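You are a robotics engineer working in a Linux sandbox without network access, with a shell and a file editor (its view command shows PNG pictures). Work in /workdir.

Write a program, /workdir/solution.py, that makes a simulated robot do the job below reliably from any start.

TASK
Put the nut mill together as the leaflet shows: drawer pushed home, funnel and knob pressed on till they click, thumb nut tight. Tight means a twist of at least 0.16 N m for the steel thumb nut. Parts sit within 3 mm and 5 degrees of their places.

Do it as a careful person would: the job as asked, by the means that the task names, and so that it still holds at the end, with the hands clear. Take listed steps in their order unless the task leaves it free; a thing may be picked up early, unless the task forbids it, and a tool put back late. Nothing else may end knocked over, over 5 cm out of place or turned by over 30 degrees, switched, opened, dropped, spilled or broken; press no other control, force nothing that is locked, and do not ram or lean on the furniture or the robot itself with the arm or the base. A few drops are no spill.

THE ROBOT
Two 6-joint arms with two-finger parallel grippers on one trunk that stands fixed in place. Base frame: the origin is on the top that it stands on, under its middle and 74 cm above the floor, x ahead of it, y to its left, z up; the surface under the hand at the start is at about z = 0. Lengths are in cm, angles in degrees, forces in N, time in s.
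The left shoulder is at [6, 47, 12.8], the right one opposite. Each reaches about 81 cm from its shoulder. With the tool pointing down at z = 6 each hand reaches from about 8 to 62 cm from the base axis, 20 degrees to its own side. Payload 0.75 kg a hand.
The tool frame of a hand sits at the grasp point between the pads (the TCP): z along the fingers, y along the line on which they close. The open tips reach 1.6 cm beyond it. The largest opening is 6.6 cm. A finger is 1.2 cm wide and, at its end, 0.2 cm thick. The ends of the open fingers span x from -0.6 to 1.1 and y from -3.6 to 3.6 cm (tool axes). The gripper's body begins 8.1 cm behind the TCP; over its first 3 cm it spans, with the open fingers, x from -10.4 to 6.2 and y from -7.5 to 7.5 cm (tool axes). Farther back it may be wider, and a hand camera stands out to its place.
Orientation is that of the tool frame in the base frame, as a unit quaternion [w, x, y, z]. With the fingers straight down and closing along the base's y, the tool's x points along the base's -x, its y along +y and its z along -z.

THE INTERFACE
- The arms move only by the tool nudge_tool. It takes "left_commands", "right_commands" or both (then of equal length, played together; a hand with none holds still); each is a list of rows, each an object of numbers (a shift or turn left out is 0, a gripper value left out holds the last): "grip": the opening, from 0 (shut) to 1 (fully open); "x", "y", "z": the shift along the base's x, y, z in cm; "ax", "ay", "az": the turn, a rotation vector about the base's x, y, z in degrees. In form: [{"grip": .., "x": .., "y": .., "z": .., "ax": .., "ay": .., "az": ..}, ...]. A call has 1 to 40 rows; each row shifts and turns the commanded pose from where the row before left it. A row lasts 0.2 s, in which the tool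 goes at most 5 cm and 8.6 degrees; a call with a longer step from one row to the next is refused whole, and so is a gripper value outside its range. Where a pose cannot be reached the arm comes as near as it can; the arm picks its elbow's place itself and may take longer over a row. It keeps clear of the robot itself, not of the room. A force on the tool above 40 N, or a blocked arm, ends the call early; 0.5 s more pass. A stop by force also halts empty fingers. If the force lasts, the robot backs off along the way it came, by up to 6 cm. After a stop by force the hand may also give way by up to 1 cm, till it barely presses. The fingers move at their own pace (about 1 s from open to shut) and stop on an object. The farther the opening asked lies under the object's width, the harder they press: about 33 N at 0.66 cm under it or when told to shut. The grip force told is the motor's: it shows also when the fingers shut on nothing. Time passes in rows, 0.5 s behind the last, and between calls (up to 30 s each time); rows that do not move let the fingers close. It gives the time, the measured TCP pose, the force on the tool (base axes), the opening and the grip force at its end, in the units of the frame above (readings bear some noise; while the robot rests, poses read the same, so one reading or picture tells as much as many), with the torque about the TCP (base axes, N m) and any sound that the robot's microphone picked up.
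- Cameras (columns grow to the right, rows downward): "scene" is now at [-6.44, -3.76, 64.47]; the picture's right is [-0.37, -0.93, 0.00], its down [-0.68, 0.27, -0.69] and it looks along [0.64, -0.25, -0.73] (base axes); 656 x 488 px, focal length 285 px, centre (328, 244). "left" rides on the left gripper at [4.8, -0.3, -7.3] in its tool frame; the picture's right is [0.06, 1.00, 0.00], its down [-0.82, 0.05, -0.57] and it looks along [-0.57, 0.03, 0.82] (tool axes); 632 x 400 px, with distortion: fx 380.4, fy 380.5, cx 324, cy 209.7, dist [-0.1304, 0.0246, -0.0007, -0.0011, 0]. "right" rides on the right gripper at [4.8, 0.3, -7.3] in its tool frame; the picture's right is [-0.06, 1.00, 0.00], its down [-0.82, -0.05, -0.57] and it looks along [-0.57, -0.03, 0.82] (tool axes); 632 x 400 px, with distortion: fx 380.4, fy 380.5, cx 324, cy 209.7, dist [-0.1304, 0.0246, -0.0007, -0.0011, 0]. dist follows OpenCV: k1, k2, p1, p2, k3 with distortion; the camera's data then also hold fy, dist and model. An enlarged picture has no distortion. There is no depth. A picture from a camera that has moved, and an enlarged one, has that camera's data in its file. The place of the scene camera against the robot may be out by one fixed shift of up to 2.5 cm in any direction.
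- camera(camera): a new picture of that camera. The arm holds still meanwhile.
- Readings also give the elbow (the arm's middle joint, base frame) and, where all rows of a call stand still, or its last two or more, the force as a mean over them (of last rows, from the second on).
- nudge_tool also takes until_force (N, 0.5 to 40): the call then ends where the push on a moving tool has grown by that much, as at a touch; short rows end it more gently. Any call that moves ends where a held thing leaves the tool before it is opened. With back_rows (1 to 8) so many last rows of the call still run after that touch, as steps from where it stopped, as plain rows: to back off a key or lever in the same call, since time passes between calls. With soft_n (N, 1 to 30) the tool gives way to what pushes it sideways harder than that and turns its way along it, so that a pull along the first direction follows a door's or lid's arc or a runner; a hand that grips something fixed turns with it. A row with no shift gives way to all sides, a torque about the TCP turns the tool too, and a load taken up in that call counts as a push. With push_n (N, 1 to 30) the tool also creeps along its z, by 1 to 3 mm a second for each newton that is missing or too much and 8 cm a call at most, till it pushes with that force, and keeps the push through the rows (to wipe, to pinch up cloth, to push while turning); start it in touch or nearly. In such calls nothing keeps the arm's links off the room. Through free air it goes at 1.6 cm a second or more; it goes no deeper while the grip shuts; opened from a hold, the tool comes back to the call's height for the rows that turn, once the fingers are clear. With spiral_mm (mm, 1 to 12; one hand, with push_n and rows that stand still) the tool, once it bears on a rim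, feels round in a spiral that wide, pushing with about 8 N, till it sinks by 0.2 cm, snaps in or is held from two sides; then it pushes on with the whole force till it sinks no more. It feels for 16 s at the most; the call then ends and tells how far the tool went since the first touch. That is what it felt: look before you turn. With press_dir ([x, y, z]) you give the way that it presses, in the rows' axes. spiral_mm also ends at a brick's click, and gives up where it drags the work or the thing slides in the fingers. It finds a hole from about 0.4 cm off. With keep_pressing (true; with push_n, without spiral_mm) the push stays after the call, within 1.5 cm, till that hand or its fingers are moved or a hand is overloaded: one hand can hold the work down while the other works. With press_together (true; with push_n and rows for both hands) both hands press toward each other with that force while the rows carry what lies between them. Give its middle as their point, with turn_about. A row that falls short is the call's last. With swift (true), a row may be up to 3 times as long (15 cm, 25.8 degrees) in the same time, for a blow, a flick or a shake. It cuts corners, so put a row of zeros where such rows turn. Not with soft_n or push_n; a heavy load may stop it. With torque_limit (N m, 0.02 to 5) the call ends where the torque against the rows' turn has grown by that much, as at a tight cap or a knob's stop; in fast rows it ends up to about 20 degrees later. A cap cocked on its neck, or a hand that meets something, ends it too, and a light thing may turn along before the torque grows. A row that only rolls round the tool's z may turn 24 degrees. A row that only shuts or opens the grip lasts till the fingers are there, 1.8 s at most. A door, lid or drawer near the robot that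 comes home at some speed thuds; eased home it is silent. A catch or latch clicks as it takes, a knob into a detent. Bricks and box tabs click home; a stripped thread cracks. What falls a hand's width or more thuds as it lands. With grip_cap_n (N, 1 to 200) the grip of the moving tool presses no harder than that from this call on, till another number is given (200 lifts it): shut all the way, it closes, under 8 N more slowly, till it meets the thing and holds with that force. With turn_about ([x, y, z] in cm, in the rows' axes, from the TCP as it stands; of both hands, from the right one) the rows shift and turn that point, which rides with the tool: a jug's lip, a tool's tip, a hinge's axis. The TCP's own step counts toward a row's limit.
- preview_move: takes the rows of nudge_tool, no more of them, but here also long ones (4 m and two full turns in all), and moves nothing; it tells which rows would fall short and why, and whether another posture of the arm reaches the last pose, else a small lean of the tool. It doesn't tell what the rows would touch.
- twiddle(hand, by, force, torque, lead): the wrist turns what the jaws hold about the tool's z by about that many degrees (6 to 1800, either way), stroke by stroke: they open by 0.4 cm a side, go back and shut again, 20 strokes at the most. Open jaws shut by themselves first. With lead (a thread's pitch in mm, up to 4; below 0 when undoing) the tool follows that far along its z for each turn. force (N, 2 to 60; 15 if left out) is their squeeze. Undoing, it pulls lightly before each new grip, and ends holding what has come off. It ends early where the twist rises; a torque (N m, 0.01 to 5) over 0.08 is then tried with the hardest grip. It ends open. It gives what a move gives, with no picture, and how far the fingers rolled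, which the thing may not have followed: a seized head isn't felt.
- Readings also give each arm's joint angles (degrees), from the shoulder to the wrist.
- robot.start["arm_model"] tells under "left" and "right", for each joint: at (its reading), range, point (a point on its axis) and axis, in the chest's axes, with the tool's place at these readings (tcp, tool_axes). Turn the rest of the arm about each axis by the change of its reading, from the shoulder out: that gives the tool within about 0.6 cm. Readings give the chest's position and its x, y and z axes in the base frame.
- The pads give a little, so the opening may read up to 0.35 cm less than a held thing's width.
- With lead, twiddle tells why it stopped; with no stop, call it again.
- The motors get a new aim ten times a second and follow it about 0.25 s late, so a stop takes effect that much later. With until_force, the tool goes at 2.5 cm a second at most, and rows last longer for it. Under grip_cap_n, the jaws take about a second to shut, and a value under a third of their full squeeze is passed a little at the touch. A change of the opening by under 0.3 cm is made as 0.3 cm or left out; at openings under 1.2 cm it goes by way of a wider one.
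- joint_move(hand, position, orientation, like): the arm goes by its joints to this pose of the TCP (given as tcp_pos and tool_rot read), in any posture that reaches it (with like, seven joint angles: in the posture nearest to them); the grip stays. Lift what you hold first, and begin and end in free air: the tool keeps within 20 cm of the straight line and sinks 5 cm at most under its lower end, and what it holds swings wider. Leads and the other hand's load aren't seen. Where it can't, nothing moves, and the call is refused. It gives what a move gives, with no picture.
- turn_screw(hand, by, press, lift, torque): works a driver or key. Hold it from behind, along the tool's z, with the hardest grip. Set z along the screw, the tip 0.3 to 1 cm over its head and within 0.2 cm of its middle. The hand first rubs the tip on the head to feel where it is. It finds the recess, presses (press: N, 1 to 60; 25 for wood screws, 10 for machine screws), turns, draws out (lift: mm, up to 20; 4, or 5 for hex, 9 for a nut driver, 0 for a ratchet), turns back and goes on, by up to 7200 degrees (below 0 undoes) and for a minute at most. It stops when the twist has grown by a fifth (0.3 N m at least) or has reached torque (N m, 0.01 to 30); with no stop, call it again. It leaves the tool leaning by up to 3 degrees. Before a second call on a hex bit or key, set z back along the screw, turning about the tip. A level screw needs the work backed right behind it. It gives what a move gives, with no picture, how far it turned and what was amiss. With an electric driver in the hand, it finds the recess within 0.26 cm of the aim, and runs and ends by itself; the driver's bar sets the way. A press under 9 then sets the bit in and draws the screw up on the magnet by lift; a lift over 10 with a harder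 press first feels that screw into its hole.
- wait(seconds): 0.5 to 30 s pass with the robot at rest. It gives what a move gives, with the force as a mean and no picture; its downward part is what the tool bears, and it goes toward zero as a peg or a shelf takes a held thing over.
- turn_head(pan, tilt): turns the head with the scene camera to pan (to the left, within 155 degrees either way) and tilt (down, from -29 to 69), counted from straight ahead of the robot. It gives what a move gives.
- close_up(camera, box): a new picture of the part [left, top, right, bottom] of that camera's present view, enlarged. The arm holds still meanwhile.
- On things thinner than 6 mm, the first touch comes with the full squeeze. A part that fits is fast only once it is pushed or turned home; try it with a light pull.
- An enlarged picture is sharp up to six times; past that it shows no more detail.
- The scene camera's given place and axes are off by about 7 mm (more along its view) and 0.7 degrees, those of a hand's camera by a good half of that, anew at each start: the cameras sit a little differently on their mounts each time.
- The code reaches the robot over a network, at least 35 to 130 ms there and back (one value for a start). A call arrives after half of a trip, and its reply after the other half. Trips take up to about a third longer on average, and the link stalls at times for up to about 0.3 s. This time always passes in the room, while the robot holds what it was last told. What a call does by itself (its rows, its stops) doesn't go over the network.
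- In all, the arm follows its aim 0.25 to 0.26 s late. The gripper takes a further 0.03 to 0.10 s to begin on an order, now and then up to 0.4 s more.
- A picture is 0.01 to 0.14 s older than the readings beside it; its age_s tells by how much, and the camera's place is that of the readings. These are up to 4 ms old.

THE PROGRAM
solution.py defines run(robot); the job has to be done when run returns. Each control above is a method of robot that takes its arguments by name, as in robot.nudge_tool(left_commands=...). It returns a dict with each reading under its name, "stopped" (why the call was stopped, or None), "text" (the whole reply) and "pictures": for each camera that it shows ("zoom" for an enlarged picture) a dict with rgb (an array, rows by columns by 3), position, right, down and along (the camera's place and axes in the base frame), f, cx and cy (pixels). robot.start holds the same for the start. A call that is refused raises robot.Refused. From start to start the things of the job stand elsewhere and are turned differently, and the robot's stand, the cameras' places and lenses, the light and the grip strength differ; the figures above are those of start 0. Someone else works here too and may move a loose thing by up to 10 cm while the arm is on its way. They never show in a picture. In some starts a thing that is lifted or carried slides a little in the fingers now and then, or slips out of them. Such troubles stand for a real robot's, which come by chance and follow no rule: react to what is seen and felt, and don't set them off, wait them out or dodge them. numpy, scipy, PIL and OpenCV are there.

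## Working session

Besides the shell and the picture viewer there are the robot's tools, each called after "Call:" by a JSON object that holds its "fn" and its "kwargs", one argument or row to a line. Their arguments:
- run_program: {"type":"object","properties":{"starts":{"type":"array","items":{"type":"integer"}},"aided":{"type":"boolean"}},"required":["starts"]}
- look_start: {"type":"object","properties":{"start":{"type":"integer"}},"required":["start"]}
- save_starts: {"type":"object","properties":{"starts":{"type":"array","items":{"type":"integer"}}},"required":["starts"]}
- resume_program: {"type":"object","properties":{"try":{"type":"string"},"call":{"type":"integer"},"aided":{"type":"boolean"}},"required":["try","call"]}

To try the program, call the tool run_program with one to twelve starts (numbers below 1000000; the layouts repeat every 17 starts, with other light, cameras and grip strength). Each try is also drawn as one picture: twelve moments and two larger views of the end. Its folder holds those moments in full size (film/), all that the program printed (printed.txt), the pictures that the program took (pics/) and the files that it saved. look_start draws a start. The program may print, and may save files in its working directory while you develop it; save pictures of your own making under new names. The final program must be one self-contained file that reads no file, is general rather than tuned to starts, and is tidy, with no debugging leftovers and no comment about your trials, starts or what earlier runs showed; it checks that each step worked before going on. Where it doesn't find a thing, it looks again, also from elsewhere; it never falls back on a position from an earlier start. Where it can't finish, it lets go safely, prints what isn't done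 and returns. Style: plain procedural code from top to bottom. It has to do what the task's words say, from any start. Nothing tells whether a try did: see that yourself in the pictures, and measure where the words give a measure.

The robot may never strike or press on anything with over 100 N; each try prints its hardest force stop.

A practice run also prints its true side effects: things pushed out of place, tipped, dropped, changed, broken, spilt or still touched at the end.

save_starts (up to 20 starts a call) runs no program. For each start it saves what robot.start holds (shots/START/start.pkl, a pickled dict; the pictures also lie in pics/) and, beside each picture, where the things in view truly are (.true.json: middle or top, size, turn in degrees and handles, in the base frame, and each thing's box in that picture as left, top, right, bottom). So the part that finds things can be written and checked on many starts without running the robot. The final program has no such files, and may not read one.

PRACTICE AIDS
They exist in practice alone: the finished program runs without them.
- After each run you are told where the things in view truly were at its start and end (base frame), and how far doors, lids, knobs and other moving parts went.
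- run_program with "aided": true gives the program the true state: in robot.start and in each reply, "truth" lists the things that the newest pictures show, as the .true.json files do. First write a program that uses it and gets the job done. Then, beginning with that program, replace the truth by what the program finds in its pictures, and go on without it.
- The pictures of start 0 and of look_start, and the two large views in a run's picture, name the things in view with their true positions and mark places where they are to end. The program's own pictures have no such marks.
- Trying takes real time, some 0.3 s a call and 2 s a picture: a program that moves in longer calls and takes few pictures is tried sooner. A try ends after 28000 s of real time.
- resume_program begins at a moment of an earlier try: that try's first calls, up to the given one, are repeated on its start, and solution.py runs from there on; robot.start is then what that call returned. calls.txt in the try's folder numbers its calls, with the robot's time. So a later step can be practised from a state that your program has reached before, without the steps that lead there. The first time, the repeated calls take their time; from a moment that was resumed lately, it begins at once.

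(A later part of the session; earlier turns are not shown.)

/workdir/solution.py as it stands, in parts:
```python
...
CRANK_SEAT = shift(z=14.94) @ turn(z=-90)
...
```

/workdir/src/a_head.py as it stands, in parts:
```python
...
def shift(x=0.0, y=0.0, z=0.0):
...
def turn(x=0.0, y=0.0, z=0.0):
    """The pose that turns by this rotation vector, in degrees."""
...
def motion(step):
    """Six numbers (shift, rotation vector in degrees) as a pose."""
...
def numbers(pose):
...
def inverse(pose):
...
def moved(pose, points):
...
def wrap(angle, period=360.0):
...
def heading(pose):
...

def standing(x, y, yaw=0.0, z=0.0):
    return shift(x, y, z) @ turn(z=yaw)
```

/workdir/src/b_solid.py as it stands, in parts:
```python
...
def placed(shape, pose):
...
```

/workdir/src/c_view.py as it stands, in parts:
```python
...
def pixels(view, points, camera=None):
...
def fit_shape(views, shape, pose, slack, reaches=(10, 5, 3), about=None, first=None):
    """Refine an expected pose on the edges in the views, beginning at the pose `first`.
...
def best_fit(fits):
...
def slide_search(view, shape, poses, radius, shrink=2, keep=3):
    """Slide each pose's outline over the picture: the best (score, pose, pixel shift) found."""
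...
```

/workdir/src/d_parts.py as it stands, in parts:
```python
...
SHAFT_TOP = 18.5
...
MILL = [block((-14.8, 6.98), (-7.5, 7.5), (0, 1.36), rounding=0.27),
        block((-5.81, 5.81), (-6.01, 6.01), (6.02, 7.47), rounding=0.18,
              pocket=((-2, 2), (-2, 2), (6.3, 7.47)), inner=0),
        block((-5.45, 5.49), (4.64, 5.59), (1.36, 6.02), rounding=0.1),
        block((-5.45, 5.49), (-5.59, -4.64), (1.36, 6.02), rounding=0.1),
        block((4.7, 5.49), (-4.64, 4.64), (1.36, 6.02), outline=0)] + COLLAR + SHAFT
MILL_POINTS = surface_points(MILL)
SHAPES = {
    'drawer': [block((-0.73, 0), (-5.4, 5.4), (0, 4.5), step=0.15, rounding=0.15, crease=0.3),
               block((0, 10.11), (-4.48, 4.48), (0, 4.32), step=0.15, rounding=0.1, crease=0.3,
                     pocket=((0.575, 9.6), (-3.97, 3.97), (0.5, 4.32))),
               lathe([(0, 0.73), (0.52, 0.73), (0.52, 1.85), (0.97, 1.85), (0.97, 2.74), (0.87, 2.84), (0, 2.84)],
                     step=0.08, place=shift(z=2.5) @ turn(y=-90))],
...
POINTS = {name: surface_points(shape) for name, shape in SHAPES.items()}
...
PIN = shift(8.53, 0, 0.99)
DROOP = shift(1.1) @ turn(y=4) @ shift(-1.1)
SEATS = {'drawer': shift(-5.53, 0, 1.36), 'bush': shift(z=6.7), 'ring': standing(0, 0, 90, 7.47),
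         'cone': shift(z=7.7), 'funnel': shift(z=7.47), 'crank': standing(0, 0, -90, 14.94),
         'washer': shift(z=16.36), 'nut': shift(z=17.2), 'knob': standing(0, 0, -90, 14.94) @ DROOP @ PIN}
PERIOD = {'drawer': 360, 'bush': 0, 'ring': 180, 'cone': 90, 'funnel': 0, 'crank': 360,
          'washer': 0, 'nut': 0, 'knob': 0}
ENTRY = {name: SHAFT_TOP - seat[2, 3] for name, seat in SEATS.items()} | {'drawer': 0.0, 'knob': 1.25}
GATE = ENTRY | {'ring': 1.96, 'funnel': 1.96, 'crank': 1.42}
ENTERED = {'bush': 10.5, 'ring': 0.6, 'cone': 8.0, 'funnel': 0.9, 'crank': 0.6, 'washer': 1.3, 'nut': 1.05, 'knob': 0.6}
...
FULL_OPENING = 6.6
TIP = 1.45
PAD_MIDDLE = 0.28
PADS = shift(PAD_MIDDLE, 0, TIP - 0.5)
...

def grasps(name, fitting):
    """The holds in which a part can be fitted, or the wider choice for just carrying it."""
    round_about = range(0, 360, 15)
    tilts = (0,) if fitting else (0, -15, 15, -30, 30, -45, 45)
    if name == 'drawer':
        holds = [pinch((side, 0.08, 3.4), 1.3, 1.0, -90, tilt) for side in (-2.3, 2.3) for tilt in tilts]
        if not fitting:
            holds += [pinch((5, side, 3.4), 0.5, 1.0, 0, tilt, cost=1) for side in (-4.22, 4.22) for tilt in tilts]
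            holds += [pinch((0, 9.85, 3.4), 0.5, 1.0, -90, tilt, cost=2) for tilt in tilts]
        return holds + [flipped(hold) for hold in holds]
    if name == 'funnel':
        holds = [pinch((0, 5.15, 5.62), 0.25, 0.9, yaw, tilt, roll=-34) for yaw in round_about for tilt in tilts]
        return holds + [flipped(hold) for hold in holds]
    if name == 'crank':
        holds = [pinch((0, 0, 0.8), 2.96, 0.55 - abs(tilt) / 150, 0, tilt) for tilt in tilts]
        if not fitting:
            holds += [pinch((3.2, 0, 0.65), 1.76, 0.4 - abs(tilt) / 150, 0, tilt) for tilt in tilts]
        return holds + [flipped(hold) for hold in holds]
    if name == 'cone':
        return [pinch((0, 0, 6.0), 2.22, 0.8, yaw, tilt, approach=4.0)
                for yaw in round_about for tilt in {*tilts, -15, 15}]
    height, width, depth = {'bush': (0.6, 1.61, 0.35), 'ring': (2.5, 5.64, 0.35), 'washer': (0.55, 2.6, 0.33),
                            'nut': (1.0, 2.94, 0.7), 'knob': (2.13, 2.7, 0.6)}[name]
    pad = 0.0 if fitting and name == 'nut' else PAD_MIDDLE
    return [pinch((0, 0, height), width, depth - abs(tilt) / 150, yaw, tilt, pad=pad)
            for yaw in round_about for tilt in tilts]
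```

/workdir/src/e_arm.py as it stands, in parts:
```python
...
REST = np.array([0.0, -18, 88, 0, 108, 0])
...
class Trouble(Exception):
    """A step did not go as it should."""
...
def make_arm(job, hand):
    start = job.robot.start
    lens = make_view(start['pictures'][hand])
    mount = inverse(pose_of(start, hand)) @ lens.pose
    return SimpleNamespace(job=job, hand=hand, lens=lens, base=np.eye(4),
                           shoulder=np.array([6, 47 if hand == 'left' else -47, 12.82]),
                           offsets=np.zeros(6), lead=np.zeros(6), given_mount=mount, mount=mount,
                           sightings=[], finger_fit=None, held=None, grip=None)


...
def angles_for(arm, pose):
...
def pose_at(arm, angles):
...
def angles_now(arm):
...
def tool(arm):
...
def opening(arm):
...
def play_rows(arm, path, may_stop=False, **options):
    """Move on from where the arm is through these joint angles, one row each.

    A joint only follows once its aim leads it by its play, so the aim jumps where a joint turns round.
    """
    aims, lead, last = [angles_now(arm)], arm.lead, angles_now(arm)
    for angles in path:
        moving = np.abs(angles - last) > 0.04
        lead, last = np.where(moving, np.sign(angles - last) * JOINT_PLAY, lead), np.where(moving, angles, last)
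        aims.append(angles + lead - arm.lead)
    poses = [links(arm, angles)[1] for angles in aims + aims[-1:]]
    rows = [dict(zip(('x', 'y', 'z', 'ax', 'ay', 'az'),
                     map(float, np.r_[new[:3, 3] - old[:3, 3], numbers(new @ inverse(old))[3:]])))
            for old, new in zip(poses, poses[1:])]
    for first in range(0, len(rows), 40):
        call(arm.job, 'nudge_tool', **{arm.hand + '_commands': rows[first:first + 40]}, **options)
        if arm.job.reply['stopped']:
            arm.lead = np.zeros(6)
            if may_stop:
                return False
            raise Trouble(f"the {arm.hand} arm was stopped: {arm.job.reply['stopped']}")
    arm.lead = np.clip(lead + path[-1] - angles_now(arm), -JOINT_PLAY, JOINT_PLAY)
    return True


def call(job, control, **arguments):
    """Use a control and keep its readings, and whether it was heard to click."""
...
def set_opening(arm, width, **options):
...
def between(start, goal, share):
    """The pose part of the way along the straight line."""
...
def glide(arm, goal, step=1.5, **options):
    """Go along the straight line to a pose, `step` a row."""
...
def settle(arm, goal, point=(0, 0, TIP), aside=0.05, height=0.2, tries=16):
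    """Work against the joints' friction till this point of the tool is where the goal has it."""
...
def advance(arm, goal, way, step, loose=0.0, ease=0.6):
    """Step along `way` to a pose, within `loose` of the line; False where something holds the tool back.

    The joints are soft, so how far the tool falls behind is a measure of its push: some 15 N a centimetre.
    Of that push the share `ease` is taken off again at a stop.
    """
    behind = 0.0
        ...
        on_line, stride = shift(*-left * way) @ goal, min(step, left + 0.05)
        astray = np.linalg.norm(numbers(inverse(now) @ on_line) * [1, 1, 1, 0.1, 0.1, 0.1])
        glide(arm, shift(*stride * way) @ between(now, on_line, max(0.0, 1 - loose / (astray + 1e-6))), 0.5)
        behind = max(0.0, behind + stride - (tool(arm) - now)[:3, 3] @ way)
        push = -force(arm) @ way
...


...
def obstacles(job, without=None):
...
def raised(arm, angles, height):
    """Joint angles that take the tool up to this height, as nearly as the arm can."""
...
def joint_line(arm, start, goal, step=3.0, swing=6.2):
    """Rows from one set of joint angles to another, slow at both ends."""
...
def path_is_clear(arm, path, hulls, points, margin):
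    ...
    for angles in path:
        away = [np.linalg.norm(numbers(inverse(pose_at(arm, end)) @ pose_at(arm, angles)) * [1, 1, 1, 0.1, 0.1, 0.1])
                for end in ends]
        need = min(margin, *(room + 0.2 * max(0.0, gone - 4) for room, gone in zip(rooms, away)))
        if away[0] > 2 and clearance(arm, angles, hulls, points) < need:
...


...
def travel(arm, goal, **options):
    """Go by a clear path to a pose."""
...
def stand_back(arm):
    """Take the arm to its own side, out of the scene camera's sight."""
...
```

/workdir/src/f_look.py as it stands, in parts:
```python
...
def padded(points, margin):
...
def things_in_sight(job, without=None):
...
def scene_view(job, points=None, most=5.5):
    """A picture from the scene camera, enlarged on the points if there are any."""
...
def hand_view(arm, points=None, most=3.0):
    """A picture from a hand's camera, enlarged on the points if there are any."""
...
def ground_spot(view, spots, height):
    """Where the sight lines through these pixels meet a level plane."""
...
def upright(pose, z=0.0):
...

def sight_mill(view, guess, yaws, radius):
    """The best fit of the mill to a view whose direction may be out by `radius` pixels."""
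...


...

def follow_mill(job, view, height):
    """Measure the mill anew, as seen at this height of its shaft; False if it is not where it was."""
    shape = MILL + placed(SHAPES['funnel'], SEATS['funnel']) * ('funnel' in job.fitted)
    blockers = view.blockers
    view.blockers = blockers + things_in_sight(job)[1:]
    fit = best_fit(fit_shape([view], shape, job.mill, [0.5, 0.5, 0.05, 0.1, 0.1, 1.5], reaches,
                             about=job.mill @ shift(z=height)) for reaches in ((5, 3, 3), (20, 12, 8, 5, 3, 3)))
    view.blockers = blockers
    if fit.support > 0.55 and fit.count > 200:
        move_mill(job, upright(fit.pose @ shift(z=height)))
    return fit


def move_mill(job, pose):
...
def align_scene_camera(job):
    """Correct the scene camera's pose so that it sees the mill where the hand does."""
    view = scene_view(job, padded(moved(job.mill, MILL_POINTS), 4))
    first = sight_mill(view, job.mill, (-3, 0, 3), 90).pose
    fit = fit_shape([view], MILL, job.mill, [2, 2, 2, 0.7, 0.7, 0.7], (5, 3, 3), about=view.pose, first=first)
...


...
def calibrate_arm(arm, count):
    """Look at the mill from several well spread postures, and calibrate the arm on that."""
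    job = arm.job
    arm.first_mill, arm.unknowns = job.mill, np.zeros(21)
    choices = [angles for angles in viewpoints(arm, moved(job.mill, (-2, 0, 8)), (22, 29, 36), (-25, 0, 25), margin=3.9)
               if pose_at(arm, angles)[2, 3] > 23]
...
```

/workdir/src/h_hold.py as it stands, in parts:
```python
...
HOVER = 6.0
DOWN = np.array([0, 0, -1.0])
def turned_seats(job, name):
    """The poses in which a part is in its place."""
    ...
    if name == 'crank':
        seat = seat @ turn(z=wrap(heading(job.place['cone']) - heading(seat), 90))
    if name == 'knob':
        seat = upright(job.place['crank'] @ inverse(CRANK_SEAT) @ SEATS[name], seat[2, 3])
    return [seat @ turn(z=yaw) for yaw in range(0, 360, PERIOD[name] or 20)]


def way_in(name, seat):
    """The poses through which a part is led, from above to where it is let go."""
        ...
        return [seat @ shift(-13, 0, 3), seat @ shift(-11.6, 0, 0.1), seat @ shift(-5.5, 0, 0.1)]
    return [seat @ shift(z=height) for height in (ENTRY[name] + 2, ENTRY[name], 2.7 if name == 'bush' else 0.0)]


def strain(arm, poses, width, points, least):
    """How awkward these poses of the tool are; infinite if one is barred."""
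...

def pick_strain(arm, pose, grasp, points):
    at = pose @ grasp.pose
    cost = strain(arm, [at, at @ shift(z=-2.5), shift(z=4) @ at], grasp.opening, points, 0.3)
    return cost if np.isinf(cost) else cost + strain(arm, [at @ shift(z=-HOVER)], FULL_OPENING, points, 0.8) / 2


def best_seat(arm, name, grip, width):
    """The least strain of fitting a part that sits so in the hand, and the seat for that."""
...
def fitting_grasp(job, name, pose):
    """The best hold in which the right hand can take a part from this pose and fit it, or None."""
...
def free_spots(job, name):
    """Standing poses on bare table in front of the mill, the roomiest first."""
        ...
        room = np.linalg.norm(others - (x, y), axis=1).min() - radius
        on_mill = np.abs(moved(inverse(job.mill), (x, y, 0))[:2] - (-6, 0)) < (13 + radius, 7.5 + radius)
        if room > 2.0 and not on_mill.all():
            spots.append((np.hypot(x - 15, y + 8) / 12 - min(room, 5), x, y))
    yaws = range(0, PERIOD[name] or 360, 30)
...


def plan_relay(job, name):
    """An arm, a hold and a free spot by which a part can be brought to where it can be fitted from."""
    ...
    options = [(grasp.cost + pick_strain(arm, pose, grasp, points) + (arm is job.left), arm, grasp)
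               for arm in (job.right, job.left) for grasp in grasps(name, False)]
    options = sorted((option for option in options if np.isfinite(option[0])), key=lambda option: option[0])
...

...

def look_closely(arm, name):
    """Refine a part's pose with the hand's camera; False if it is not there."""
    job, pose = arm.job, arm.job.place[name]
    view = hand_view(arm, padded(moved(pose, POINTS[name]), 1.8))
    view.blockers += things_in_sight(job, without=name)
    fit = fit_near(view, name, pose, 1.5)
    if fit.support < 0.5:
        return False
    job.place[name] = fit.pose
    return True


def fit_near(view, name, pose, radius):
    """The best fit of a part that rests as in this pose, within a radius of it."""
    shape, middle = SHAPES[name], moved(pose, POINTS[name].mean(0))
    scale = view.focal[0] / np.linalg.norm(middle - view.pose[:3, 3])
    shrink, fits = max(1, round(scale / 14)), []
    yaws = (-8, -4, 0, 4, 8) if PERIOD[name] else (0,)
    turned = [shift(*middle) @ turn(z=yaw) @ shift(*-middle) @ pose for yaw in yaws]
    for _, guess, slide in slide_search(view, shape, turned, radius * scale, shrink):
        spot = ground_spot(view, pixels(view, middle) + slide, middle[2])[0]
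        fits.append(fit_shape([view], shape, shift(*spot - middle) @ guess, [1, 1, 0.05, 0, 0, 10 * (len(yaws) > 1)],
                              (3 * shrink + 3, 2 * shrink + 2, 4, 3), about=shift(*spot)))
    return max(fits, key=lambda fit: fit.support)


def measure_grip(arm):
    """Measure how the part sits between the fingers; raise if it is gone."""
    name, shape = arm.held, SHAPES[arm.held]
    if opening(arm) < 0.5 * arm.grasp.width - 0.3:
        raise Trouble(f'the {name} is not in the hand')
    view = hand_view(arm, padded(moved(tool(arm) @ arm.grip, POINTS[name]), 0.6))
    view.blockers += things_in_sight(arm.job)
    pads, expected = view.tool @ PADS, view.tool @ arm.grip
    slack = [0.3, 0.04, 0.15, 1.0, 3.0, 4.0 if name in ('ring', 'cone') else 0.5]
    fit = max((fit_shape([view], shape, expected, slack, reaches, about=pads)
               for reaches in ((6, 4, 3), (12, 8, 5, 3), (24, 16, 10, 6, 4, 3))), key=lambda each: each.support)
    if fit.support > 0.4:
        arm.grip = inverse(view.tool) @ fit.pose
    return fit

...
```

```bash
cd /workdir; python3 - <<'E'
def sub(f,a,b):
    s=open(f).read(); assert s.count(a)==1,(f,a,s.count(a)); open(f,'w').write(s.replace(a,b))
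f='src/h_hold.py'
sub(f,"""    if name == 'knob':
        seat = upright(job.place['crank'] @ inverse(CRANK_SEAT) @ SEATS[name], seat[2, 3])
""","""    if name == 'knob' and 'crank' in job.fitted:
        seat = job.place['crank'] @ PIN
""")
sub(f,'''def way_in(''','''def nearest_seat(job, name, pose):
    return min(turned_seats(job, name), key=lambda seat: abs(wrap(heading(seat) - heading(pose))))


def way_in(''')
sub(f,"""    return [seat @ shift(z=height) for height in (ENTRY[name] + 2, ENTRY[name], 2.7 if name == 'bush' else 0.0)]""",
"""    heights = ENTRY[name] + (3.5 if name == 'knob' else 2.0), ENTRY[name], 2.7 if name == 'bush' else 0.0
    return [seat @ shift(z=height) for height in heights]""")
sub(f,'''def pick_strain(arm, pose, grasp, points):
    at = pose @ grasp.pose
    cost = strain(arm, [at, at @ shift(z=-2.5), shift(z=4) @ at], grasp.opening, points, 0.3)
    return cost if np.isinf(cost) else cost + strain(arm, [at @ shift(z=-HOVER)], FULL_OPENING, points, 0.8) / 2
''','''def pick_strain(arm, pose, grasp, points, least=0.3):
    """How awkward it is to take a part so, counting against it holds like those that have failed."""
    at = pose @ grasp.pose
    cost = strain(arm, [at, at @ shift(z=-2.5), shift(z=4) @ at], grasp.opening, points, least)
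    if np.isinf(cost):
        return cost
    cost += 2 * sum(pose_gap(at, failed) < 3.5 for failed in arm.failed)
    return cost + strain(arm, [at @ shift(z=-HOVER)], FULL_OPENING, points, 2.5 * least) / 2
''')
sub(f,'''        on_mill = np.abs(moved(inverse(job.mill), (x, y, 0))[:2] - (-6, 0)) < (13 + radius, 7.5 + radius)
        if room > 2.0 and not on_mill.all():
''','''        front = 15 if 'drawer' in job.fitted else 28
        along, across, _ = moved(inverse(job.mill), (x, y, 0))
        if room > 2.0 and not (-front - radius < along < 7 + radius and abs(across) < 9 + radius):
''')
s=open(f).read()
a=s.index("def look_closely("); 
s=s[:a]+'''def look_closely(arm, name):
    """Refine a part's pose with the hand's camera."""
    job, pose = arm.job, arm.job.place[name]
    view = hand_view(arm, padded(moved(pose, POINTS[name]), 1.8))
    view.blockers += things_in_sight(job, without=name)
    fit = fit_near(view, name, pose, 1.5)
    if fit.support < 0.5:
        del job.place[name]
        raise Trouble(f'the {name} is not where it was')
    job.place[name] = fit.pose


def fit_near(view, name, pose, radius):
    """The best fit of a part that rests as in this pose, within a radius of it."""
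    shape, middle = SHAPES[name], moved(pose, POINTS[name].mean(0))
    scale = view.focal[0] / np.linalg.norm(middle - view.pose[:3, 3])
    shrink, fits = max(1, round(scale / 14)), []
    yaws = (-8, -4, 0, 4, 8) if PERIOD[name] else (0,)
    turned = [shift(*middle) @ turn(z=yaw) @ shift(*-middle) @ pose for yaw in yaws]
    for _, guess, slide in slide_search(view, shape, turned, radius * scale, shrink):
        spot = ground_spot(view, pixels(view, middle) + slide, middle[2])[0]
        fits.append(fit_shape([view], shape, shift(*spot - middle) @ guess, [1, 1, 0.05, 0, 0, 10 * (len(yaws) > 1)],
                              (3 * shrink + 3, 2 * shrink + 2, 4, 3), about=shift(*spot)))
    return best_fit(fits)


def measure_grip(arm):
    """Measure how the part sits between the fingers, in which it may have slid."""
    name, shape = arm.held, SHAPES[arm.held]
    view = hand_view(arm, padded(moved(tool(arm) @ arm.grip, POINTS[name]), 1.0))
    view.blockers += things_in_sight(arm.job)
    pads, expected = view.tool @ PADS, view.tool @ arm.grip
    spins = name in ('ring', 'cone')
    fit = best_fit(fit_shape([view], shape, expected, [0.3, 0.04, 0.15, 1.0, 3.0, 4.0 if spins else 0.5], reaches, pads)
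                   for reaches in ((6, 4, 3), (12, 8, 5, 3), (24, 16, 10, 6, 4, 3)))
    if fit.support < 0.85:
        slides = [shift(z=-0.3), shift(z=0.4), shift(z=0.9), shift(0.4), shift(-0.4), turn(x=5), turn(x=-5),
                  *(turn(y=pitch) for pitch in (-18, -7, 7, 18))]
        slid = best_fit(fit_shape([view], shape, expected, [0.5, 0.1, 0.5, 4, 8, 6 if spins else 2],
                                  (20, 14, 10, 6, 4, 3), pads, pads @ slide @ inverse(pads) @ expected) for slide in slides)
        fit = slid if slid.support > fit.support + 0.05 else fit
    if opening(arm) < 0.5 * arm.grasp.width - 0.3 or (name == 'funnel' and fit.support < 0.4):
        arm.held = None
        raise Trouble(f'the {name} is not in the hand')
    if fit.support > 0.45:
        arm.grip = inverse(view.tool) @ fit.pose
    return fit


def squared_up(grip, grasp, name):
    """A part's pose in the hand once the closing fingers have centred and aligned it."""
    planned = inverse(grasp.pose)
    x, _, z, _, pitch, spin = numbers(inverse(PADS) @ grip @ inverse(planned) @ PADS)
    return PADS @ motion([x, 0, z, 0, pitch, spin * (name in ('ring', 'cone'))]) @ inverse(PADS) @ planned


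def take(arm, name, grasp):
    """Take a part in this hold and lift it clear."""
    job = arm.job
    stand_back(other_arm(arm))
    arm.failed.append(job.place[name] @ grasp.pose)
    travel(arm, job.place[name] @ grasp.pose @ shift(z=-HOVER))
    if opening(arm) < FULL_OPENING - 0.3:
        set_opening(arm, FULL_OPENING)
    look_closely(arm, name)
    pose, lift = job.place[name], 7.0 if short_of_seat(job, name) is None else max(7.0, ENTRY[name] + 1.5)
    if np.isinf(pick_strain(arm, pose, grasp, obstacles(job), least=0.05)):
        raise Trouble(f'there is no room for the hand at the {name}')
    goal = pose @ grasp.pose
    set_opening(arm, grasp.opening)
    glide(arm, goal @ shift(z=-grasp.approach))
    settle(arm, goal @ shift(z=0.3 - grasp.approach), aside=0.15, height=0.3, tries=4)
    if not advance(arm, goal @ shift(z=-0.2), goal[:3, 2], 0.8):
        raise Trouble(f'the fingers met something on their way to the {name}')
    settle(arm, goal, aside=0.1, height=0.15)
    set_opening(arm, 0.0, grip_cap_n=200)
    arm.held, arm.grasp, arm.grip = name, grasp, squared_up(inverse(tool(arm)) @ job.place.pop(name), grasp, name)
    glide(arm, shift(z=lift) @ tool(arm))
    measure_grip(arm)
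    arm.failed.pop()


def carrying(arm, pose):
    """The tool's pose that has the held part at this pose."""
    return pose @ inverse(arm.grip)


def let_go(arm, distance):
    """Open the fingers and draw them off the part."""
    name, pose = arm.held, tool(arm) @ arm.grip
    arm.job.place[name], arm.held = pose, None
    set_opening(arm, min(opening(arm) + 1.2, FULL_OPENING))
    back_off(arm, distance)


def back_off(arm, distance):
    glide(arm, tool(arm) @ shift(z=-distance), step=1.0)


def put_down(arm, spot):
    name = arm.held
    travel(arm, carrying(arm, shift(z=4) @ spot))
    measure_grip(arm)
    glide(arm, carrying(arm, shift(z=1.2) @ spot))
    advance(arm, carrying(arm, spot), DOWN, 0.3)
    let_go(arm, arm.grasp.approach + 2)
    arm.job.place[name] = upright(arm.job.place[name])


def put_aside(arm):
    """Put what the hand holds down on the nearest handy spot."""
    points = obstacles(arm.job)
    for choices in free_spots(arm.job, arm.held):
        spot = min(choices, key=lambda each: pick_strain(arm, each, arm.grasp, points))
        if pick_strain(arm, spot, arm.grasp, points) < 4:
            return put_down(arm, spot)
    raise Trouble(f'there is no free spot for the {arm.held}')


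def relay(job, name):
    """Bring a part to a free spot within easy reach of the right hand."""
    arm, grasp, spot = plan_relay(job, name)
    take(arm, name, grasp)
    put_down(arm, spot)
'''
s=s.replace("for arm in (job.right, job.left) for grasp in grasps(name, False)]","for arm in (job.right, job.left) if arm.sightings for grasp in grasps(name, False)]")
s=s.replace('''def way_in(''','''def short_of_seat(job, name, pose=None):
    """How far out along its way in a part sits on the mill; None if it is elsewhere."""
    pose = job.place[name] if pose is None else pose
    x, y, z = moved(inverse(turned_seats(job, name)[0]), pose[:3, 3])
    if name == 'drawer':
        return -x if -10 < x < 1 and np.hypot(y, z) < 0.8 else None
    return z if np.hypot(x, y) < 0.7 and -1 < z < ENTRY[name] + 0.1 else None


def way_in(''')
s=s.replace("""        seat = seat @ turn(z=wrap(heading(job.place['cone'])""","""        seat = seat @ turn(z=wrap(heading(job.place['cone'])""").replace("    if name == 'crank':\n        seat = seat @","    if name == 'crank' and 'cone' in job.fitted:\n        seat = seat @")
open(f,'w').write(s)
sub('src/a_head.py','''def standing(''','''def pose_gap(one, other):
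    """The distance between two poses, with ten degrees counted as a centimetre."""
    return np.linalg.norm(numbers(inverse(one) @ other) * [1, 1, 1, 0.1, 0.1, 0.1])


def standing(''')
f='src/e_arm.py'
sub(f,"""        astray = np.linalg.norm(numbers(inverse(now) @ on_line) * [1, 1, 1, 0.1, 0.1, 0.1])
        glide(arm, shift(*stride * way) @ between(now, on_line, max(0.0, 1 - loose / (astray + 1e-6))), 0.5)
""","""        share = max(0.0, 1 - loose / (pose_gap(now, on_line) + 1e-6))
        glide(arm, shift(*stride * way) @ between(now, on_line, share), 0.5)
""")
sub(f,"""        away = [np.linalg.norm(numbers(inverse(pose_at(arm, end)) @ pose_at(arm, angles)) * [1, 1, 1, 0.1, 0.1, 0.1])
                for end in ends]
""","""        away = [pose_gap(pose_at(arm, end), pose_at(arm, angles)) for end in ends]
""")
sub(f,"sightings=[], finger_fit=None, held=None, grip=None)","sightings=[], finger_fit=None, held=None, grip=None, grasp=None, failed=[])\n\n\ndef other_arm(arm):\n    return arm.job.left if arm is arm.job.right else arm.job.right")
sub(f,"""            arm.lead = np.zeros(6)
""","""            arm.lead = np.zeros(6)
            if 'left the tool' in arm.job.reply['stopped']:
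                arm.held = None
""")
sub('src/d_parts.py','''def grasps(name, fitting):
    """The holds in which a part can be fitted, or the wider choice for just carrying it."""
''','''def grasps(name, fitting):
    """The holds in which a part can be fitted, or the wider choice for just carrying it."""
''')
E
cat > src/i_fit.py <<'E'


# ---------------------------------------------------------------- fitting the parts

NUT_TWIST, NUT_TWIST_LEAST = 0.36, 0.27
THREAD_PITCH = 0.125
PECKS = [[(0, 0, 0), (0, 0, 0)]] + [[(*moved(turn(z=angle), (radius, 0, 0))[:2], yaw)
                                     for angle, yaw in zip(range(first, 360, 90), (twist, -twist) * 2)]
                                    for radius, first, twist in ((0.09, 0, 1.5), (0.16, 45, 3), (0.24, 0, 0))]
SEAT_PLAY = {'drawer': [0.4, 0.15, 0.03, 0, 0, 1], 'ring': [0.08, 0.08, 0.3, 2, 2, 5],
             'cone': [0.05, 0.05, 0.3, 0.5, 0.5, 10], 'crank': [0.08, 0.08, 0.2, 1.5, 1.5, 10],
             'knob': [0.4, 0.4, 0.3, 2, 2, 0]}


def look_at_mill(job, name, least):
    """With the hands out of the way, see how far short of its place a part sits; None if it is not on the mill."""
    stand_back(job.right)
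    stand_back(job.left)
    view = scene_view(job, padded(moved(job.mill, MILL_POINTS), 0.5))
    if not follow_mill(job, view, 7.0):
        raise Trouble('the mill is not where it was')
    if name == 'knob':
        view.blockers = things_in_sight(job, without='crank')
        refit_crank(job, view, job.place['crank'], [0.05, 0.05, 0.03, 0.5, 0.7, 10])
    view.blockers = things_in_sight(job, without=name)
    seat = nearest_seat(job, name, job.place.get(name, job.mill))
    if name == 'drawer':
        guesses = [seat @ shift(-out) for out in np.arange(0, 9.5, 0.5)]
    else:
        yaws = {'ring': (0, -30, 30, 60, 90, 120), 'cone': (0, -20, 20, 45), 'crank': (0, -8, 8)}.get(name, (0,))
        guesses = [seat @ shift(z=height) @ turn(z=yaw) @ (DROOP if name == 'crank' else np.eye(4))
                   for height in np.arange(0, ENTRY[name], 0.4) for yaw in yaws]
    play = SEAT_PLAY.get(name, [0.08, 0.08, 0.3, 2, 2, 0])
    fits = []
    for guess in guesses:
        fits.append(fit_shape([view], SHAPES[name], guess, play, (7, 4, 3)))
        if fits[-1].support > 0.85:
            break
    fit = best_fit(fits)
    if fit.support < least:
        return None
    job.place[name] = fit.pose
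    return short_of_seat(job, name)


def refit_crank(job, view, about, slack):
    """Measure the crank anew, as it turns freely and hangs a little."""
    crank = job.place['crank']
    fit = best_fit(fit_shape([view], SHAPES['crank'], crank, slack, (12, 8, 5, 3), about, crank @ turn(z=yaw))
                   for yaw in np.array([0, -0.6, 0.6, -1.2, 1.2]) * slack[5])
    if fit.support > 0.5:
        job.place['crank'] = fit.pose
    return fit


def aim_at_seat(arm):
    """Bring the held part over its way in, look at both it and the mill, and choose the seat."""
    job, name = arm.job, arm.held
    cost, seat = best_seat(arm, name, arm.grip, opening(arm))
    if np.isinf(cost):
        put_aside(arm)
        raise Trouble(f'the {name} cannot be fitted as it sits in the hand')
    travel(arm, carrying(arm, way_in(name, seat)[0]))
    measure_grip(arm)
    view = hand_view(arm)
    view.blockers.append((SHAPES[name], view.tool @ arm.grip))
    if name == 'knob':
        view.blockers += things_in_sight(job, without='crank')
        found = refit_crank(job, view, seat, [0.4, 0.4, 0.06, 0.5, 0.5, 3]).support > 0.5
    else:
        found = follow_mill(job, view, seat[2, 3] + GATE[name])
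    if not found:
        raise Trouble('the mill is not where it was')
    return nearest_seat(job, name, seat)


def height_over(arm, seat):
    return (inverse(seat) @ tool(arm) @ arm.grip)[2, 3]


def peck(arm, line):
    """Try to lead the held part into its fit along the axis of this pose."""
    name, way = arm.held, -line[:3, 2]
    gate = GATE[name]
    if not advance(arm, carrying(arm, line @ shift(z=gate + 0.35)), way, 0.25):
        return False
    settle(arm, carrying(arm, line @ shift(z=gate + 0.3)), arm.grip[:3, 3], aside=0.07)
    advance(arm, carrying(arm, line @ shift(z=gate - 0.55)), way, 0.2, loose=0.04)
    if height_over(arm, line) > gate - 0.27:
        return False
    for yaw in (0, 3, -3, 6, -6) if name in ('ring', 'crank') else (0,):
        advance(arm, carrying(arm, way_in(name, line)[-1] @ turn(z=yaw)), way, 0.6 if gate > 1.5 else 0.25, loose=0.12,
                ease=0.0 if name == 'nut' else 0.6)
        if height_over(arm, line) < ENTERED[name]:
            return True
    return False


def lead_on(arm):
    """Lead the held part down over the shaft, collar or pin, feeling about where it meets a rim."""
    name = arm.held
    for pecks in PECKS:
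        seat = aim_at_seat(arm)
        glide(arm, carrying(arm, seat @ shift(z=ENTRY[name] + 1.3)))
        advance(arm, carrying(arm, seat @ shift(z=GATE[name] + 1.2)), -seat[:3, 2], 1.0)
        for x, y, yaw in pecks:
            if peck(arm, seat @ standing(x, y, yaw * bool(PERIOD[name]))):
                return
            glide(arm, shift(z=max(0.8, GATE[name] + 0.8 - height_over(arm, seat))) @ tool(arm), 0.5)
        glide(arm, shift(z=ENTRY[name] + 2 - height_over(arm, seat)) @ tool(arm), 1.0)
    put_aside(arm)
    raise Trouble(f'the {name} does not go on')


def lead_drawer_in(arm):
    """Put the drawer's back end into the mill and slide it half way in."""
    for asides in ((0, 0.15, -0.15), (0, 0.3, -0.3)):
        seat = aim_at_seat(arm)
        way, (_, level, inside) = seat[:3, 0], way_in('drawer', seat)
        glide(arm, carrying(arm, level @ shift(-0.6, 0, 0.3)))
        for aside in asides:
            settle(arm, carrying(arm, level @ shift(0.9, aside, 0)), moved(arm.grip, (10, 0, 1)), aside=0.07, height=0.15)
            if advance(arm, carrying(arm, level @ shift(2.6, aside, 0)), way, 0.4):
                advance(arm, carrying(arm, inside), way, 0.6, loose=0.05)
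                return
            glide(arm, carrying(arm, level), step=0.4)
        glide(arm, carrying(arm, level @ shift(-1.4, 0, 2)))
    put_aside(arm)
    raise Trouble('the drawer does not go into the mill')


def put_on(arm):
    """Put the held part on the mill and take the hand off it."""
    job, name = arm.job, arm.held
    job.clicks = 0
    if name == 'drawer':
        lead_drawer_in(arm)
        return let_go(arm, 4.5)
    lead_on(arm)
    if name == 'crank':
        turn_crank(arm)
    if name == 'nut':
        roll_wrist(arm, -150, 15)
        roll_wrist(arm, 150, 10, torque_limit=0.15)
    let_go(arm, max(4.0, SHAFT_TOP + 2 - moved(tool(arm), (0, 0, TIP))[2]))


def turn_crank(arm):
    """Turn the held crank, and the cone with it, to point as the leaflet shows."""
    crank = tool(arm) @ arm.grip
    miss = wrap(heading(arm.job.mill @ SEATS['crank']) - heading(crank))
    if abs(miss) > 3:
        for yaw in (miss + 5 * np.sign(miss), miss):
            glide(arm, carrying(arm, crank @ turn(z=yaw)))


def push_pose(job, point, direction, width, yaws, tilts):
    """The best pose of the right hand that has its fingertips at a point and leans toward a direction."""
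    arm, points = job.right, obstacles(job, without='drawer')
    poses = [shift(*point) @ turn(z=direction + yaw) @ turn(y=180 - tilt * np.cos(np.radians(yaw)))
             @ shift(-PAD_MIDDLE, 0, -TIP) for yaw in yaws for tilt in tilts]
    return min(poses, key=lambda pose: strain(arm, [pose @ shift(z=-1), pose @ shift(z=-HOVER)], width, points, -0.3))


def push_drawer(arm, out):
    """Ease the drawer home with the fingertips on either side of its knob."""
    job, seat = arm.job, arm.job.mill @ SEATS['drawer']
    way = seat[:3, 0]
    home = push_pose(job, moved(seat, (-1.1, 0, 2.2)), heading(seat), 3.0, (0, 180), (35,))
    travel(arm, shift(z=4) @ shift(*-(out + 1.5) * way) @ home)
    set_opening(arm, 3.0)
    glide(arm, shift(*-(out + 1.5) * way) @ home)
    settle(arm, shift(*-(out + 0.8) * way) @ home, aside=0.15)
    advance(arm, shift(*-0.8 * way) @ home, way, 0.6, loose=0.1)
    advance(arm, shift(*0.4 * way) @ home, way, 0.2, loose=0.15)
    job.place['drawer'] = seat
    glide(arm, shift(*-2.5 * way) @ tool(arm))
    back_off(arm, 5)


def press_on(arm, name, stride):
    """Press the funnel by its inner shoulder, or the knob by its top, harder by `stride` till it clicks."""
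    job = arm.job
    height, width, above = (3.35, 5.3, 11) if name == 'funnel' else (3.1, 0.6, 4)
    pose = push_pose(job, moved(turned_seats(job, name)[0], (0, 0, height)), 0, width, range(0, 360, 15), (0,))
    travel(arm, shift(z=above) @ pose)
    set_opening(arm, width)
    glide(arm, shift(z=2) @ pose)
    settle(arm, shift(z=1.4) @ pose, aside=0.1, height=0.2, tries=5)
    advance(arm, shift(z=-1) @ pose, DOWN, 0.3, loose=0.1, ease=0.0)
    for _ in range(int(4 / stride)):
        deeper = shift(z=tool(arm)[2, 3] - pose[2, 3] - stride) @ pose
        if job.clicks or not glide(arm, deeper, may_stop=True):
            break
    glide(arm, shift(z=above + 2) @ pose)


def roll_wrist(arm, angle, step, **options):
    """Turn only the last joint, to this angle; False if the twist rose on the way."""
    start = angles_now(arm)
    rolls = np.linspace(start[5], angle, 2 + int(abs(angle - start[5]) / step))[1:]
    return play_rows(arm, [np.r_[start[:5], roll] for roll in rolls], may_stop=True, **options)


def over_nut(arm, yaw, height):
    return standing(*arm.job.mill[:2, 3], yaw, height + 0.3 + TIP) @ turn(x=180)


def regrip_nut(arm, height, roll, squeeze):
    """Open, wind the wrist back and take the nut anew, with the tool's axis on the shaft."""
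    set_opening(arm, 4.0)
    roll_wrist(arm, roll, 22)
    settle(arm, over_nut(arm, heading(tool(arm)), height), aside=0.09, tries=6)
    set_opening(arm, 0.0, grip_cap_n=squeeze)
    if not 2.5 < opening(arm) < 3.3:
        raise Trouble('the nut is not between the fingers')


def twist_till_tight(arm):
    """Turn on in small steps; True once the twist has reached its mark, False if the nut just runs."""
    twist = most = 0.0
    for _ in range(20):
        roll_wrist(arm, angles_now(arm)[5] + 1.5, 2)
        last, twist = twist, arm.job.reply[arm.hand + '_moment'][2]
        most = max(most, min(last, twist))
        if most >= NUT_TWIST:
            break
    return most >= NUT_TWIST_LEAST


def tighten_nut(arm):
    """Run the nut down in long light strokes, then tighten it with the full grip."""
    job, lowest = arm.job, SEATS['nut'][2, 3]
    height = max(lowest, job.place['nut'][2, 3])
    yaw = min(range(0, 360, 20), key=lambda each: abs(angles_for(arm, over_nut(arm, each, height))[5] + 120))
    travel(arm, over_nut(arm, yaw, height + 4))
    set_opening(arm, FULL_OPENING)
    if not follow_mill(job, hand_view(arm), height):
        raise Trouble('the mill is not where it was')
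    advance(arm, over_nut(arm, yaw, height + 0.2), DOWN, 1.0)
    for _ in range(12):
        regrip_nut(arm, height, -150, 15)
        if height > lowest + 0.6:
            glide(arm, shift(z=-0.4) @ tool(arm))
        running = roll_wrist(arm, 150, 10, torque_limit=0.1)
        height = max(lowest, height - THREAD_PITCH * (angles_now(arm)[5] + 150) / 360)
        if not running:
            regrip_nut(arm, height, -30, 200)
            if twist_till_tight(arm):
                set_opening(arm, 4.2)
                return back_off(arm, 4)
    raise Trouble('the nut does not come tight')
E
cat > src/j_main.py <<'E'


# ---------------------------------------------------------------- the job

NEARLY_HOME = {'drawer': 9.5, 'funnel': 0.9, 'nut': 1.1, 'knob': 0.8}


def rise(arm):
    """Get a hand out of whatever it was doing, and back to its side."""
    job = arm.job
    if arm.held is not None and short_of_seat(job, arm.held, tool(arm) @ arm.grip) is not None:
        let_go(arm, 4.0)
    elif arm.held is None and pose_gap(tool(arm), pose_at(arm, REST)) > 2:
        if job.reply[arm.hand + '_grip_force'] > 2:
            set_opening(arm, opening(arm) + 1.2)
        back_off(arm, np.clip(24 - tool(arm)[2, 3], 0, 5))
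    glide(arm, shift(z=np.clip(24 - tool(arm)[2, 3], 0, 8)) @ tool(arm))
    play_rows(arm, joint_line(arm, angles_now(arm), raised(arm, angles_now(arm), 29)))
    stand_back(arm)


def get_ready(job):
    """Find the mill and the things around it, and calibrate both arms and the scene camera on the mill."""
    for arm in (job.left, job.right):
        rise(arm)
    find_mill(job)
    survey(job)
    calibrate_arm(job.right, 9)
    stand_back(job.right)
    align_scene_camera(job)
    survey(job)
    try:
        calibrate_arm(job.left, 6)
    except Trouble as trouble:
        print(f'Going on with one hand: {trouble}.')
        job.left.sightings = []
    stand_back(job.left)


def in_drawers_way(job, name):
    x, y, z = moved(inverse(job.mill) @ job.place[name], POINTS[name]).T
    return np.any((z > 1.1) & (-23 - z / 2 < x) & (x < -5) & (np.abs(y) < 6.5 + z / 4))


def barred_later(job, name):
    """Whether the parts that go on before this one will keep the right hand from it."""
    now, order = job.place, list(SEATS)
    job.place = now | {other: job.mill @ SEATS[other] for other in order[:order.index(name)]}
    barred = fitting_grasp(job, name, now[name]) is None
    job.place = now
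    return barred


def clear_the_way(job, name):
    """Move the loose parts that this one would run into or shut in."""
    for other in SEATS:
        if other != name and other not in job.fitted:
            if name == 'funnel' and other not in job.place:
                search(job, other)
            if other in job.place and (in_drawers_way(job, other) if name == 'drawer'
                                       else name == 'funnel' and barred_later(job, other)):
                relay(job, other)


def fetch(job, name):
    """Get a part into the right hand, in a hold in which it can be fitted."""
    if name not in job.place:
        search(job, name)
    clear_the_way(job, name)
    grasp = fitting_grasp(job, name, job.place[name])
    if grasp is None:
        relay(job, name)
        grasp = fitting_grasp(job, name, job.place[name])
    if grasp is None:
        raise Trouble(f'the {name} is out of reach')
    take(job.right, name, grasp)
    job.right.fitting = True


def finish(job, name, short):
    """Push, press or screw home a part that is on the mill; how far short of its place it then is."""
    arm = job.right
    if name == 'drawer':
        push_drawer(arm, short)
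    elif name == 'nut':
        tighten_nut(arm)
    elif name in ('funnel', 'knob') and not job.clicks:
        for stride in (0.3, 0.8, 1.3):
            press_on(arm, name, stride)
            if job.clicks:
                break
        else:
            job.doubts.append(f'the {name} was not heard to click')
    else:
        return short
    return look_at_mill(job, name, 0.4)


def mount(job, name):
    """Bring a part to its place from wherever it is."""
    arm = job.right
    for hand in (job.left, arm):
        if hand.held is not None and not hand.fitting:
            put_aside(hand)
    short = short_of_seat(job, name) if name in job.place else None
    if short is None or short > NEARLY_HOME.get(name, 0.3):
        if arm.held is None:
            fetch(job, name)
        put_on(arm)
        short = look_at_mill(job, name, 0.4)
    if short is not None and short <= NEARLY_HOME.get(name, 0.3):
        short = finish(job, name, short)
    if short is None or abs(short) > 0.3:
        raise Trouble(f'the {name} is not in its place')
    job.fitted.append(name)


def take_stock(job, name):
    """After a mishap, get the hands clear and see where everything is."""
    for arm in (job.right, job.left):
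        rise(arm)
        if arm.held is not None:
            measure_grip(arm)
    refind_mill(job)
    if job.right.held != name and look_at_mill(job, name, 0.65) is None:
        if name in job.place and short_of_seat(job, name) is not None:
            del job.place[name]
    survey(job)


def assemble(job):
    for attempt in range(3):
        try:
            get_ready(job)
            break
        except Trouble as trouble:
            print(f'Looking again: {trouble}.')
    else:
        raise Trouble('the robot could not get its bearings')
    for name in SEATS:
        for attempt in range(8):
            try:
                if attempt:
                    take_stock(job, name)
                mount(job, name)
                break
            except Trouble as trouble:
                print(f'Trying again: {trouble}.')
        else:
            raise Trouble(f'the {name} could not be put in its place')


def leave_off(job):
    """Put down whatever is still held and take both hands away."""
    for arm in (job.right, job.left):
        try:
            rise(arm)
            if arm.held is not None:
                put_aside(arm)
                stand_back(arm)
        except Trouble as trouble:
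            print(f'The {arm.hand} hand is not clear: {trouble}.')


def run(robot):
    job = SimpleNamespace(robot=robot, reply=robot.start, mill=shift(200), scene_fix=np.eye(4), overview=None,
                          place={}, fitted=[], clutter=np.zeros((0, 3)), clicks=0, doubts=[])
    job.left, job.right = make_arm(job, 'left'), make_arm(job, 'right')
    try:
        assemble(job)
    except Trouble as trouble:
        job.doubts.append(f'{trouble}; not fitted: ' + ', '.join(name for name in SEATS if name not in job.fitted))
        leave_off(job)
    print('Not done: ' + '; '.join(job.doubts) + '.' if job.doubts else 'The nut mill is assembled.')
E
python3 - <<'E'
def sub(f,a,b):
    s=open(f).read(); assert s.count(a)==1,(f,a,s.count(a)); open(f,'w').write(s.replace(a,b))
sub('/workdir/src/e_arm.py',"grasp=None, failed=[])","grasp=None, fitting=False, failed=[])")
sub('/workdir/src/h_hold.py',"    arm.failed.append(job.place[name] @ grasp.pose)\n","    arm.failed.append(job.place[name] @ grasp.pose)\n    arm.fitting = False\n")
f='/workdir/src/f_look.py'
sub(f,"""    if fit.support > 0.55 and fit.count > 200:
        move_mill(job, upright(fit.pose @ shift(z=height)))
    return fit
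""","""    if fit.support < 0.5 or fit.count < 150:
        return False
    move_mill(job, upright(fit.pose @ shift(z=height)))
    return True
""")
sub(f,"""    shape = MILL + placed(SHAPES['funnel'], SEATS['funnel']) * ('funnel' in job.fitted)
    blockers = view.blockers
    view.blockers = blockers + things_in_sight(job)[1:]
    fit = best_fit(fit_shape([view], shape, job.mill,""","""    blockers = view.blockers
    view.blockers = blockers + things_in_sight(job)[1:]
    fit = best_fit(fit_shape([view], mill_shape(job), job.mill,""")
s=open(f).read()
a=s.index("def sight_mill("); b=s.index("def follow_mill(")
s=s[:a]+'''def mill_shape(job):
    return MILL + placed(SHAPES['funnel'], SEATS['funnel']) * ('funnel' in job.fitted)


def sight_mill(view, shape, guess, yaws, radius):
    """The best fit of the mill to a view whose direction may be out by `radius` pixels."""
    fits = []
    for _, pose, (right, down) in slide_search(view, shape, [guess @ turn(z=yaw) for yaw in yaws], radius, 3, keep=5):
        swing = view.pose @ turn(*np.degrees([-down / view.focal[1], right / view.focal[0], 0])) @ inverse(view.pose)
        fits.append(fit_shape([view], shape, swing @ pose, [2, 2, 2, 5, 5, 5], reaches=(12, 12, 8, 5, 3, 3)))
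        if fits[-1].support > 0.85:
            break
    return best_fit(fits)


def spot_mill(job):
    """The red mill's pose as the scene camera sees it, or None."""
    job.overview = view = scene_view(job)
    red, green, blue = np.moveaxis(view.soft, 2, 0)
    mask = (red > 1.9 * green + 4) & (green < 1.4 * blue + 6)
    _, _, stats, middles = cv2.connectedComponentsWithStats(mask.astype(np.uint8))
    for blob in 1 + np.argsort(-stats[1:, cv2.CC_STAT_AREA])[:3]:
        guess = standing(*ground_spot(view, middles[blob], 7.0)[0, :2])
        close = scene_view(job, padded(moved(guess, MILL_POINTS), 5))
        fit = sight_mill(close, mill_shape(job), guess, range(-180, 180, 6), 70)
        if fit.support > 0.6:
            return fit.pose
    return None


def find_mill(job):
    """Turn the head till it sees the mill, and take the mill to stand level on the table."""
    job.scene_fix = np.eye(4)
    for pan, tilt in ((-12, 60), (-35, 55), (15, 55)):
        call(job, 'turn_head', pan=pan, tilt=tilt)
        seen = spot_mill(job)
        if seen is not None:
            job.mill = upright(seen)
            return align_scene_camera(job)
    raise Trouble('the mill is not to be seen')


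def refind_mill(job):
    """Make sure of the mill's pose, which may have been moved."""
    if not follow_mill(job, scene_view(job, padded(moved(job.mill, MILL_POINTS), 0.5)), 7.0):
        seen = spot_mill(job)
        if seen is None:
            raise Trouble('the mill is not to be seen')
        move_mill(job, upright(seen))


'''+s[b:]
s=s.replace("sight_mill(view, job.mill,","sight_mill(view, MILL, job.mill,")
s=s.replace("    arm.first_mill, arm.unknowns = job.mill, np.zeros(21)\n","    arm.first_mill, arm.unknowns, arm.sightings = job.mill, np.zeros(21), []\n")
open(f,'w').write(s)
E
```

```text
(no output)
```

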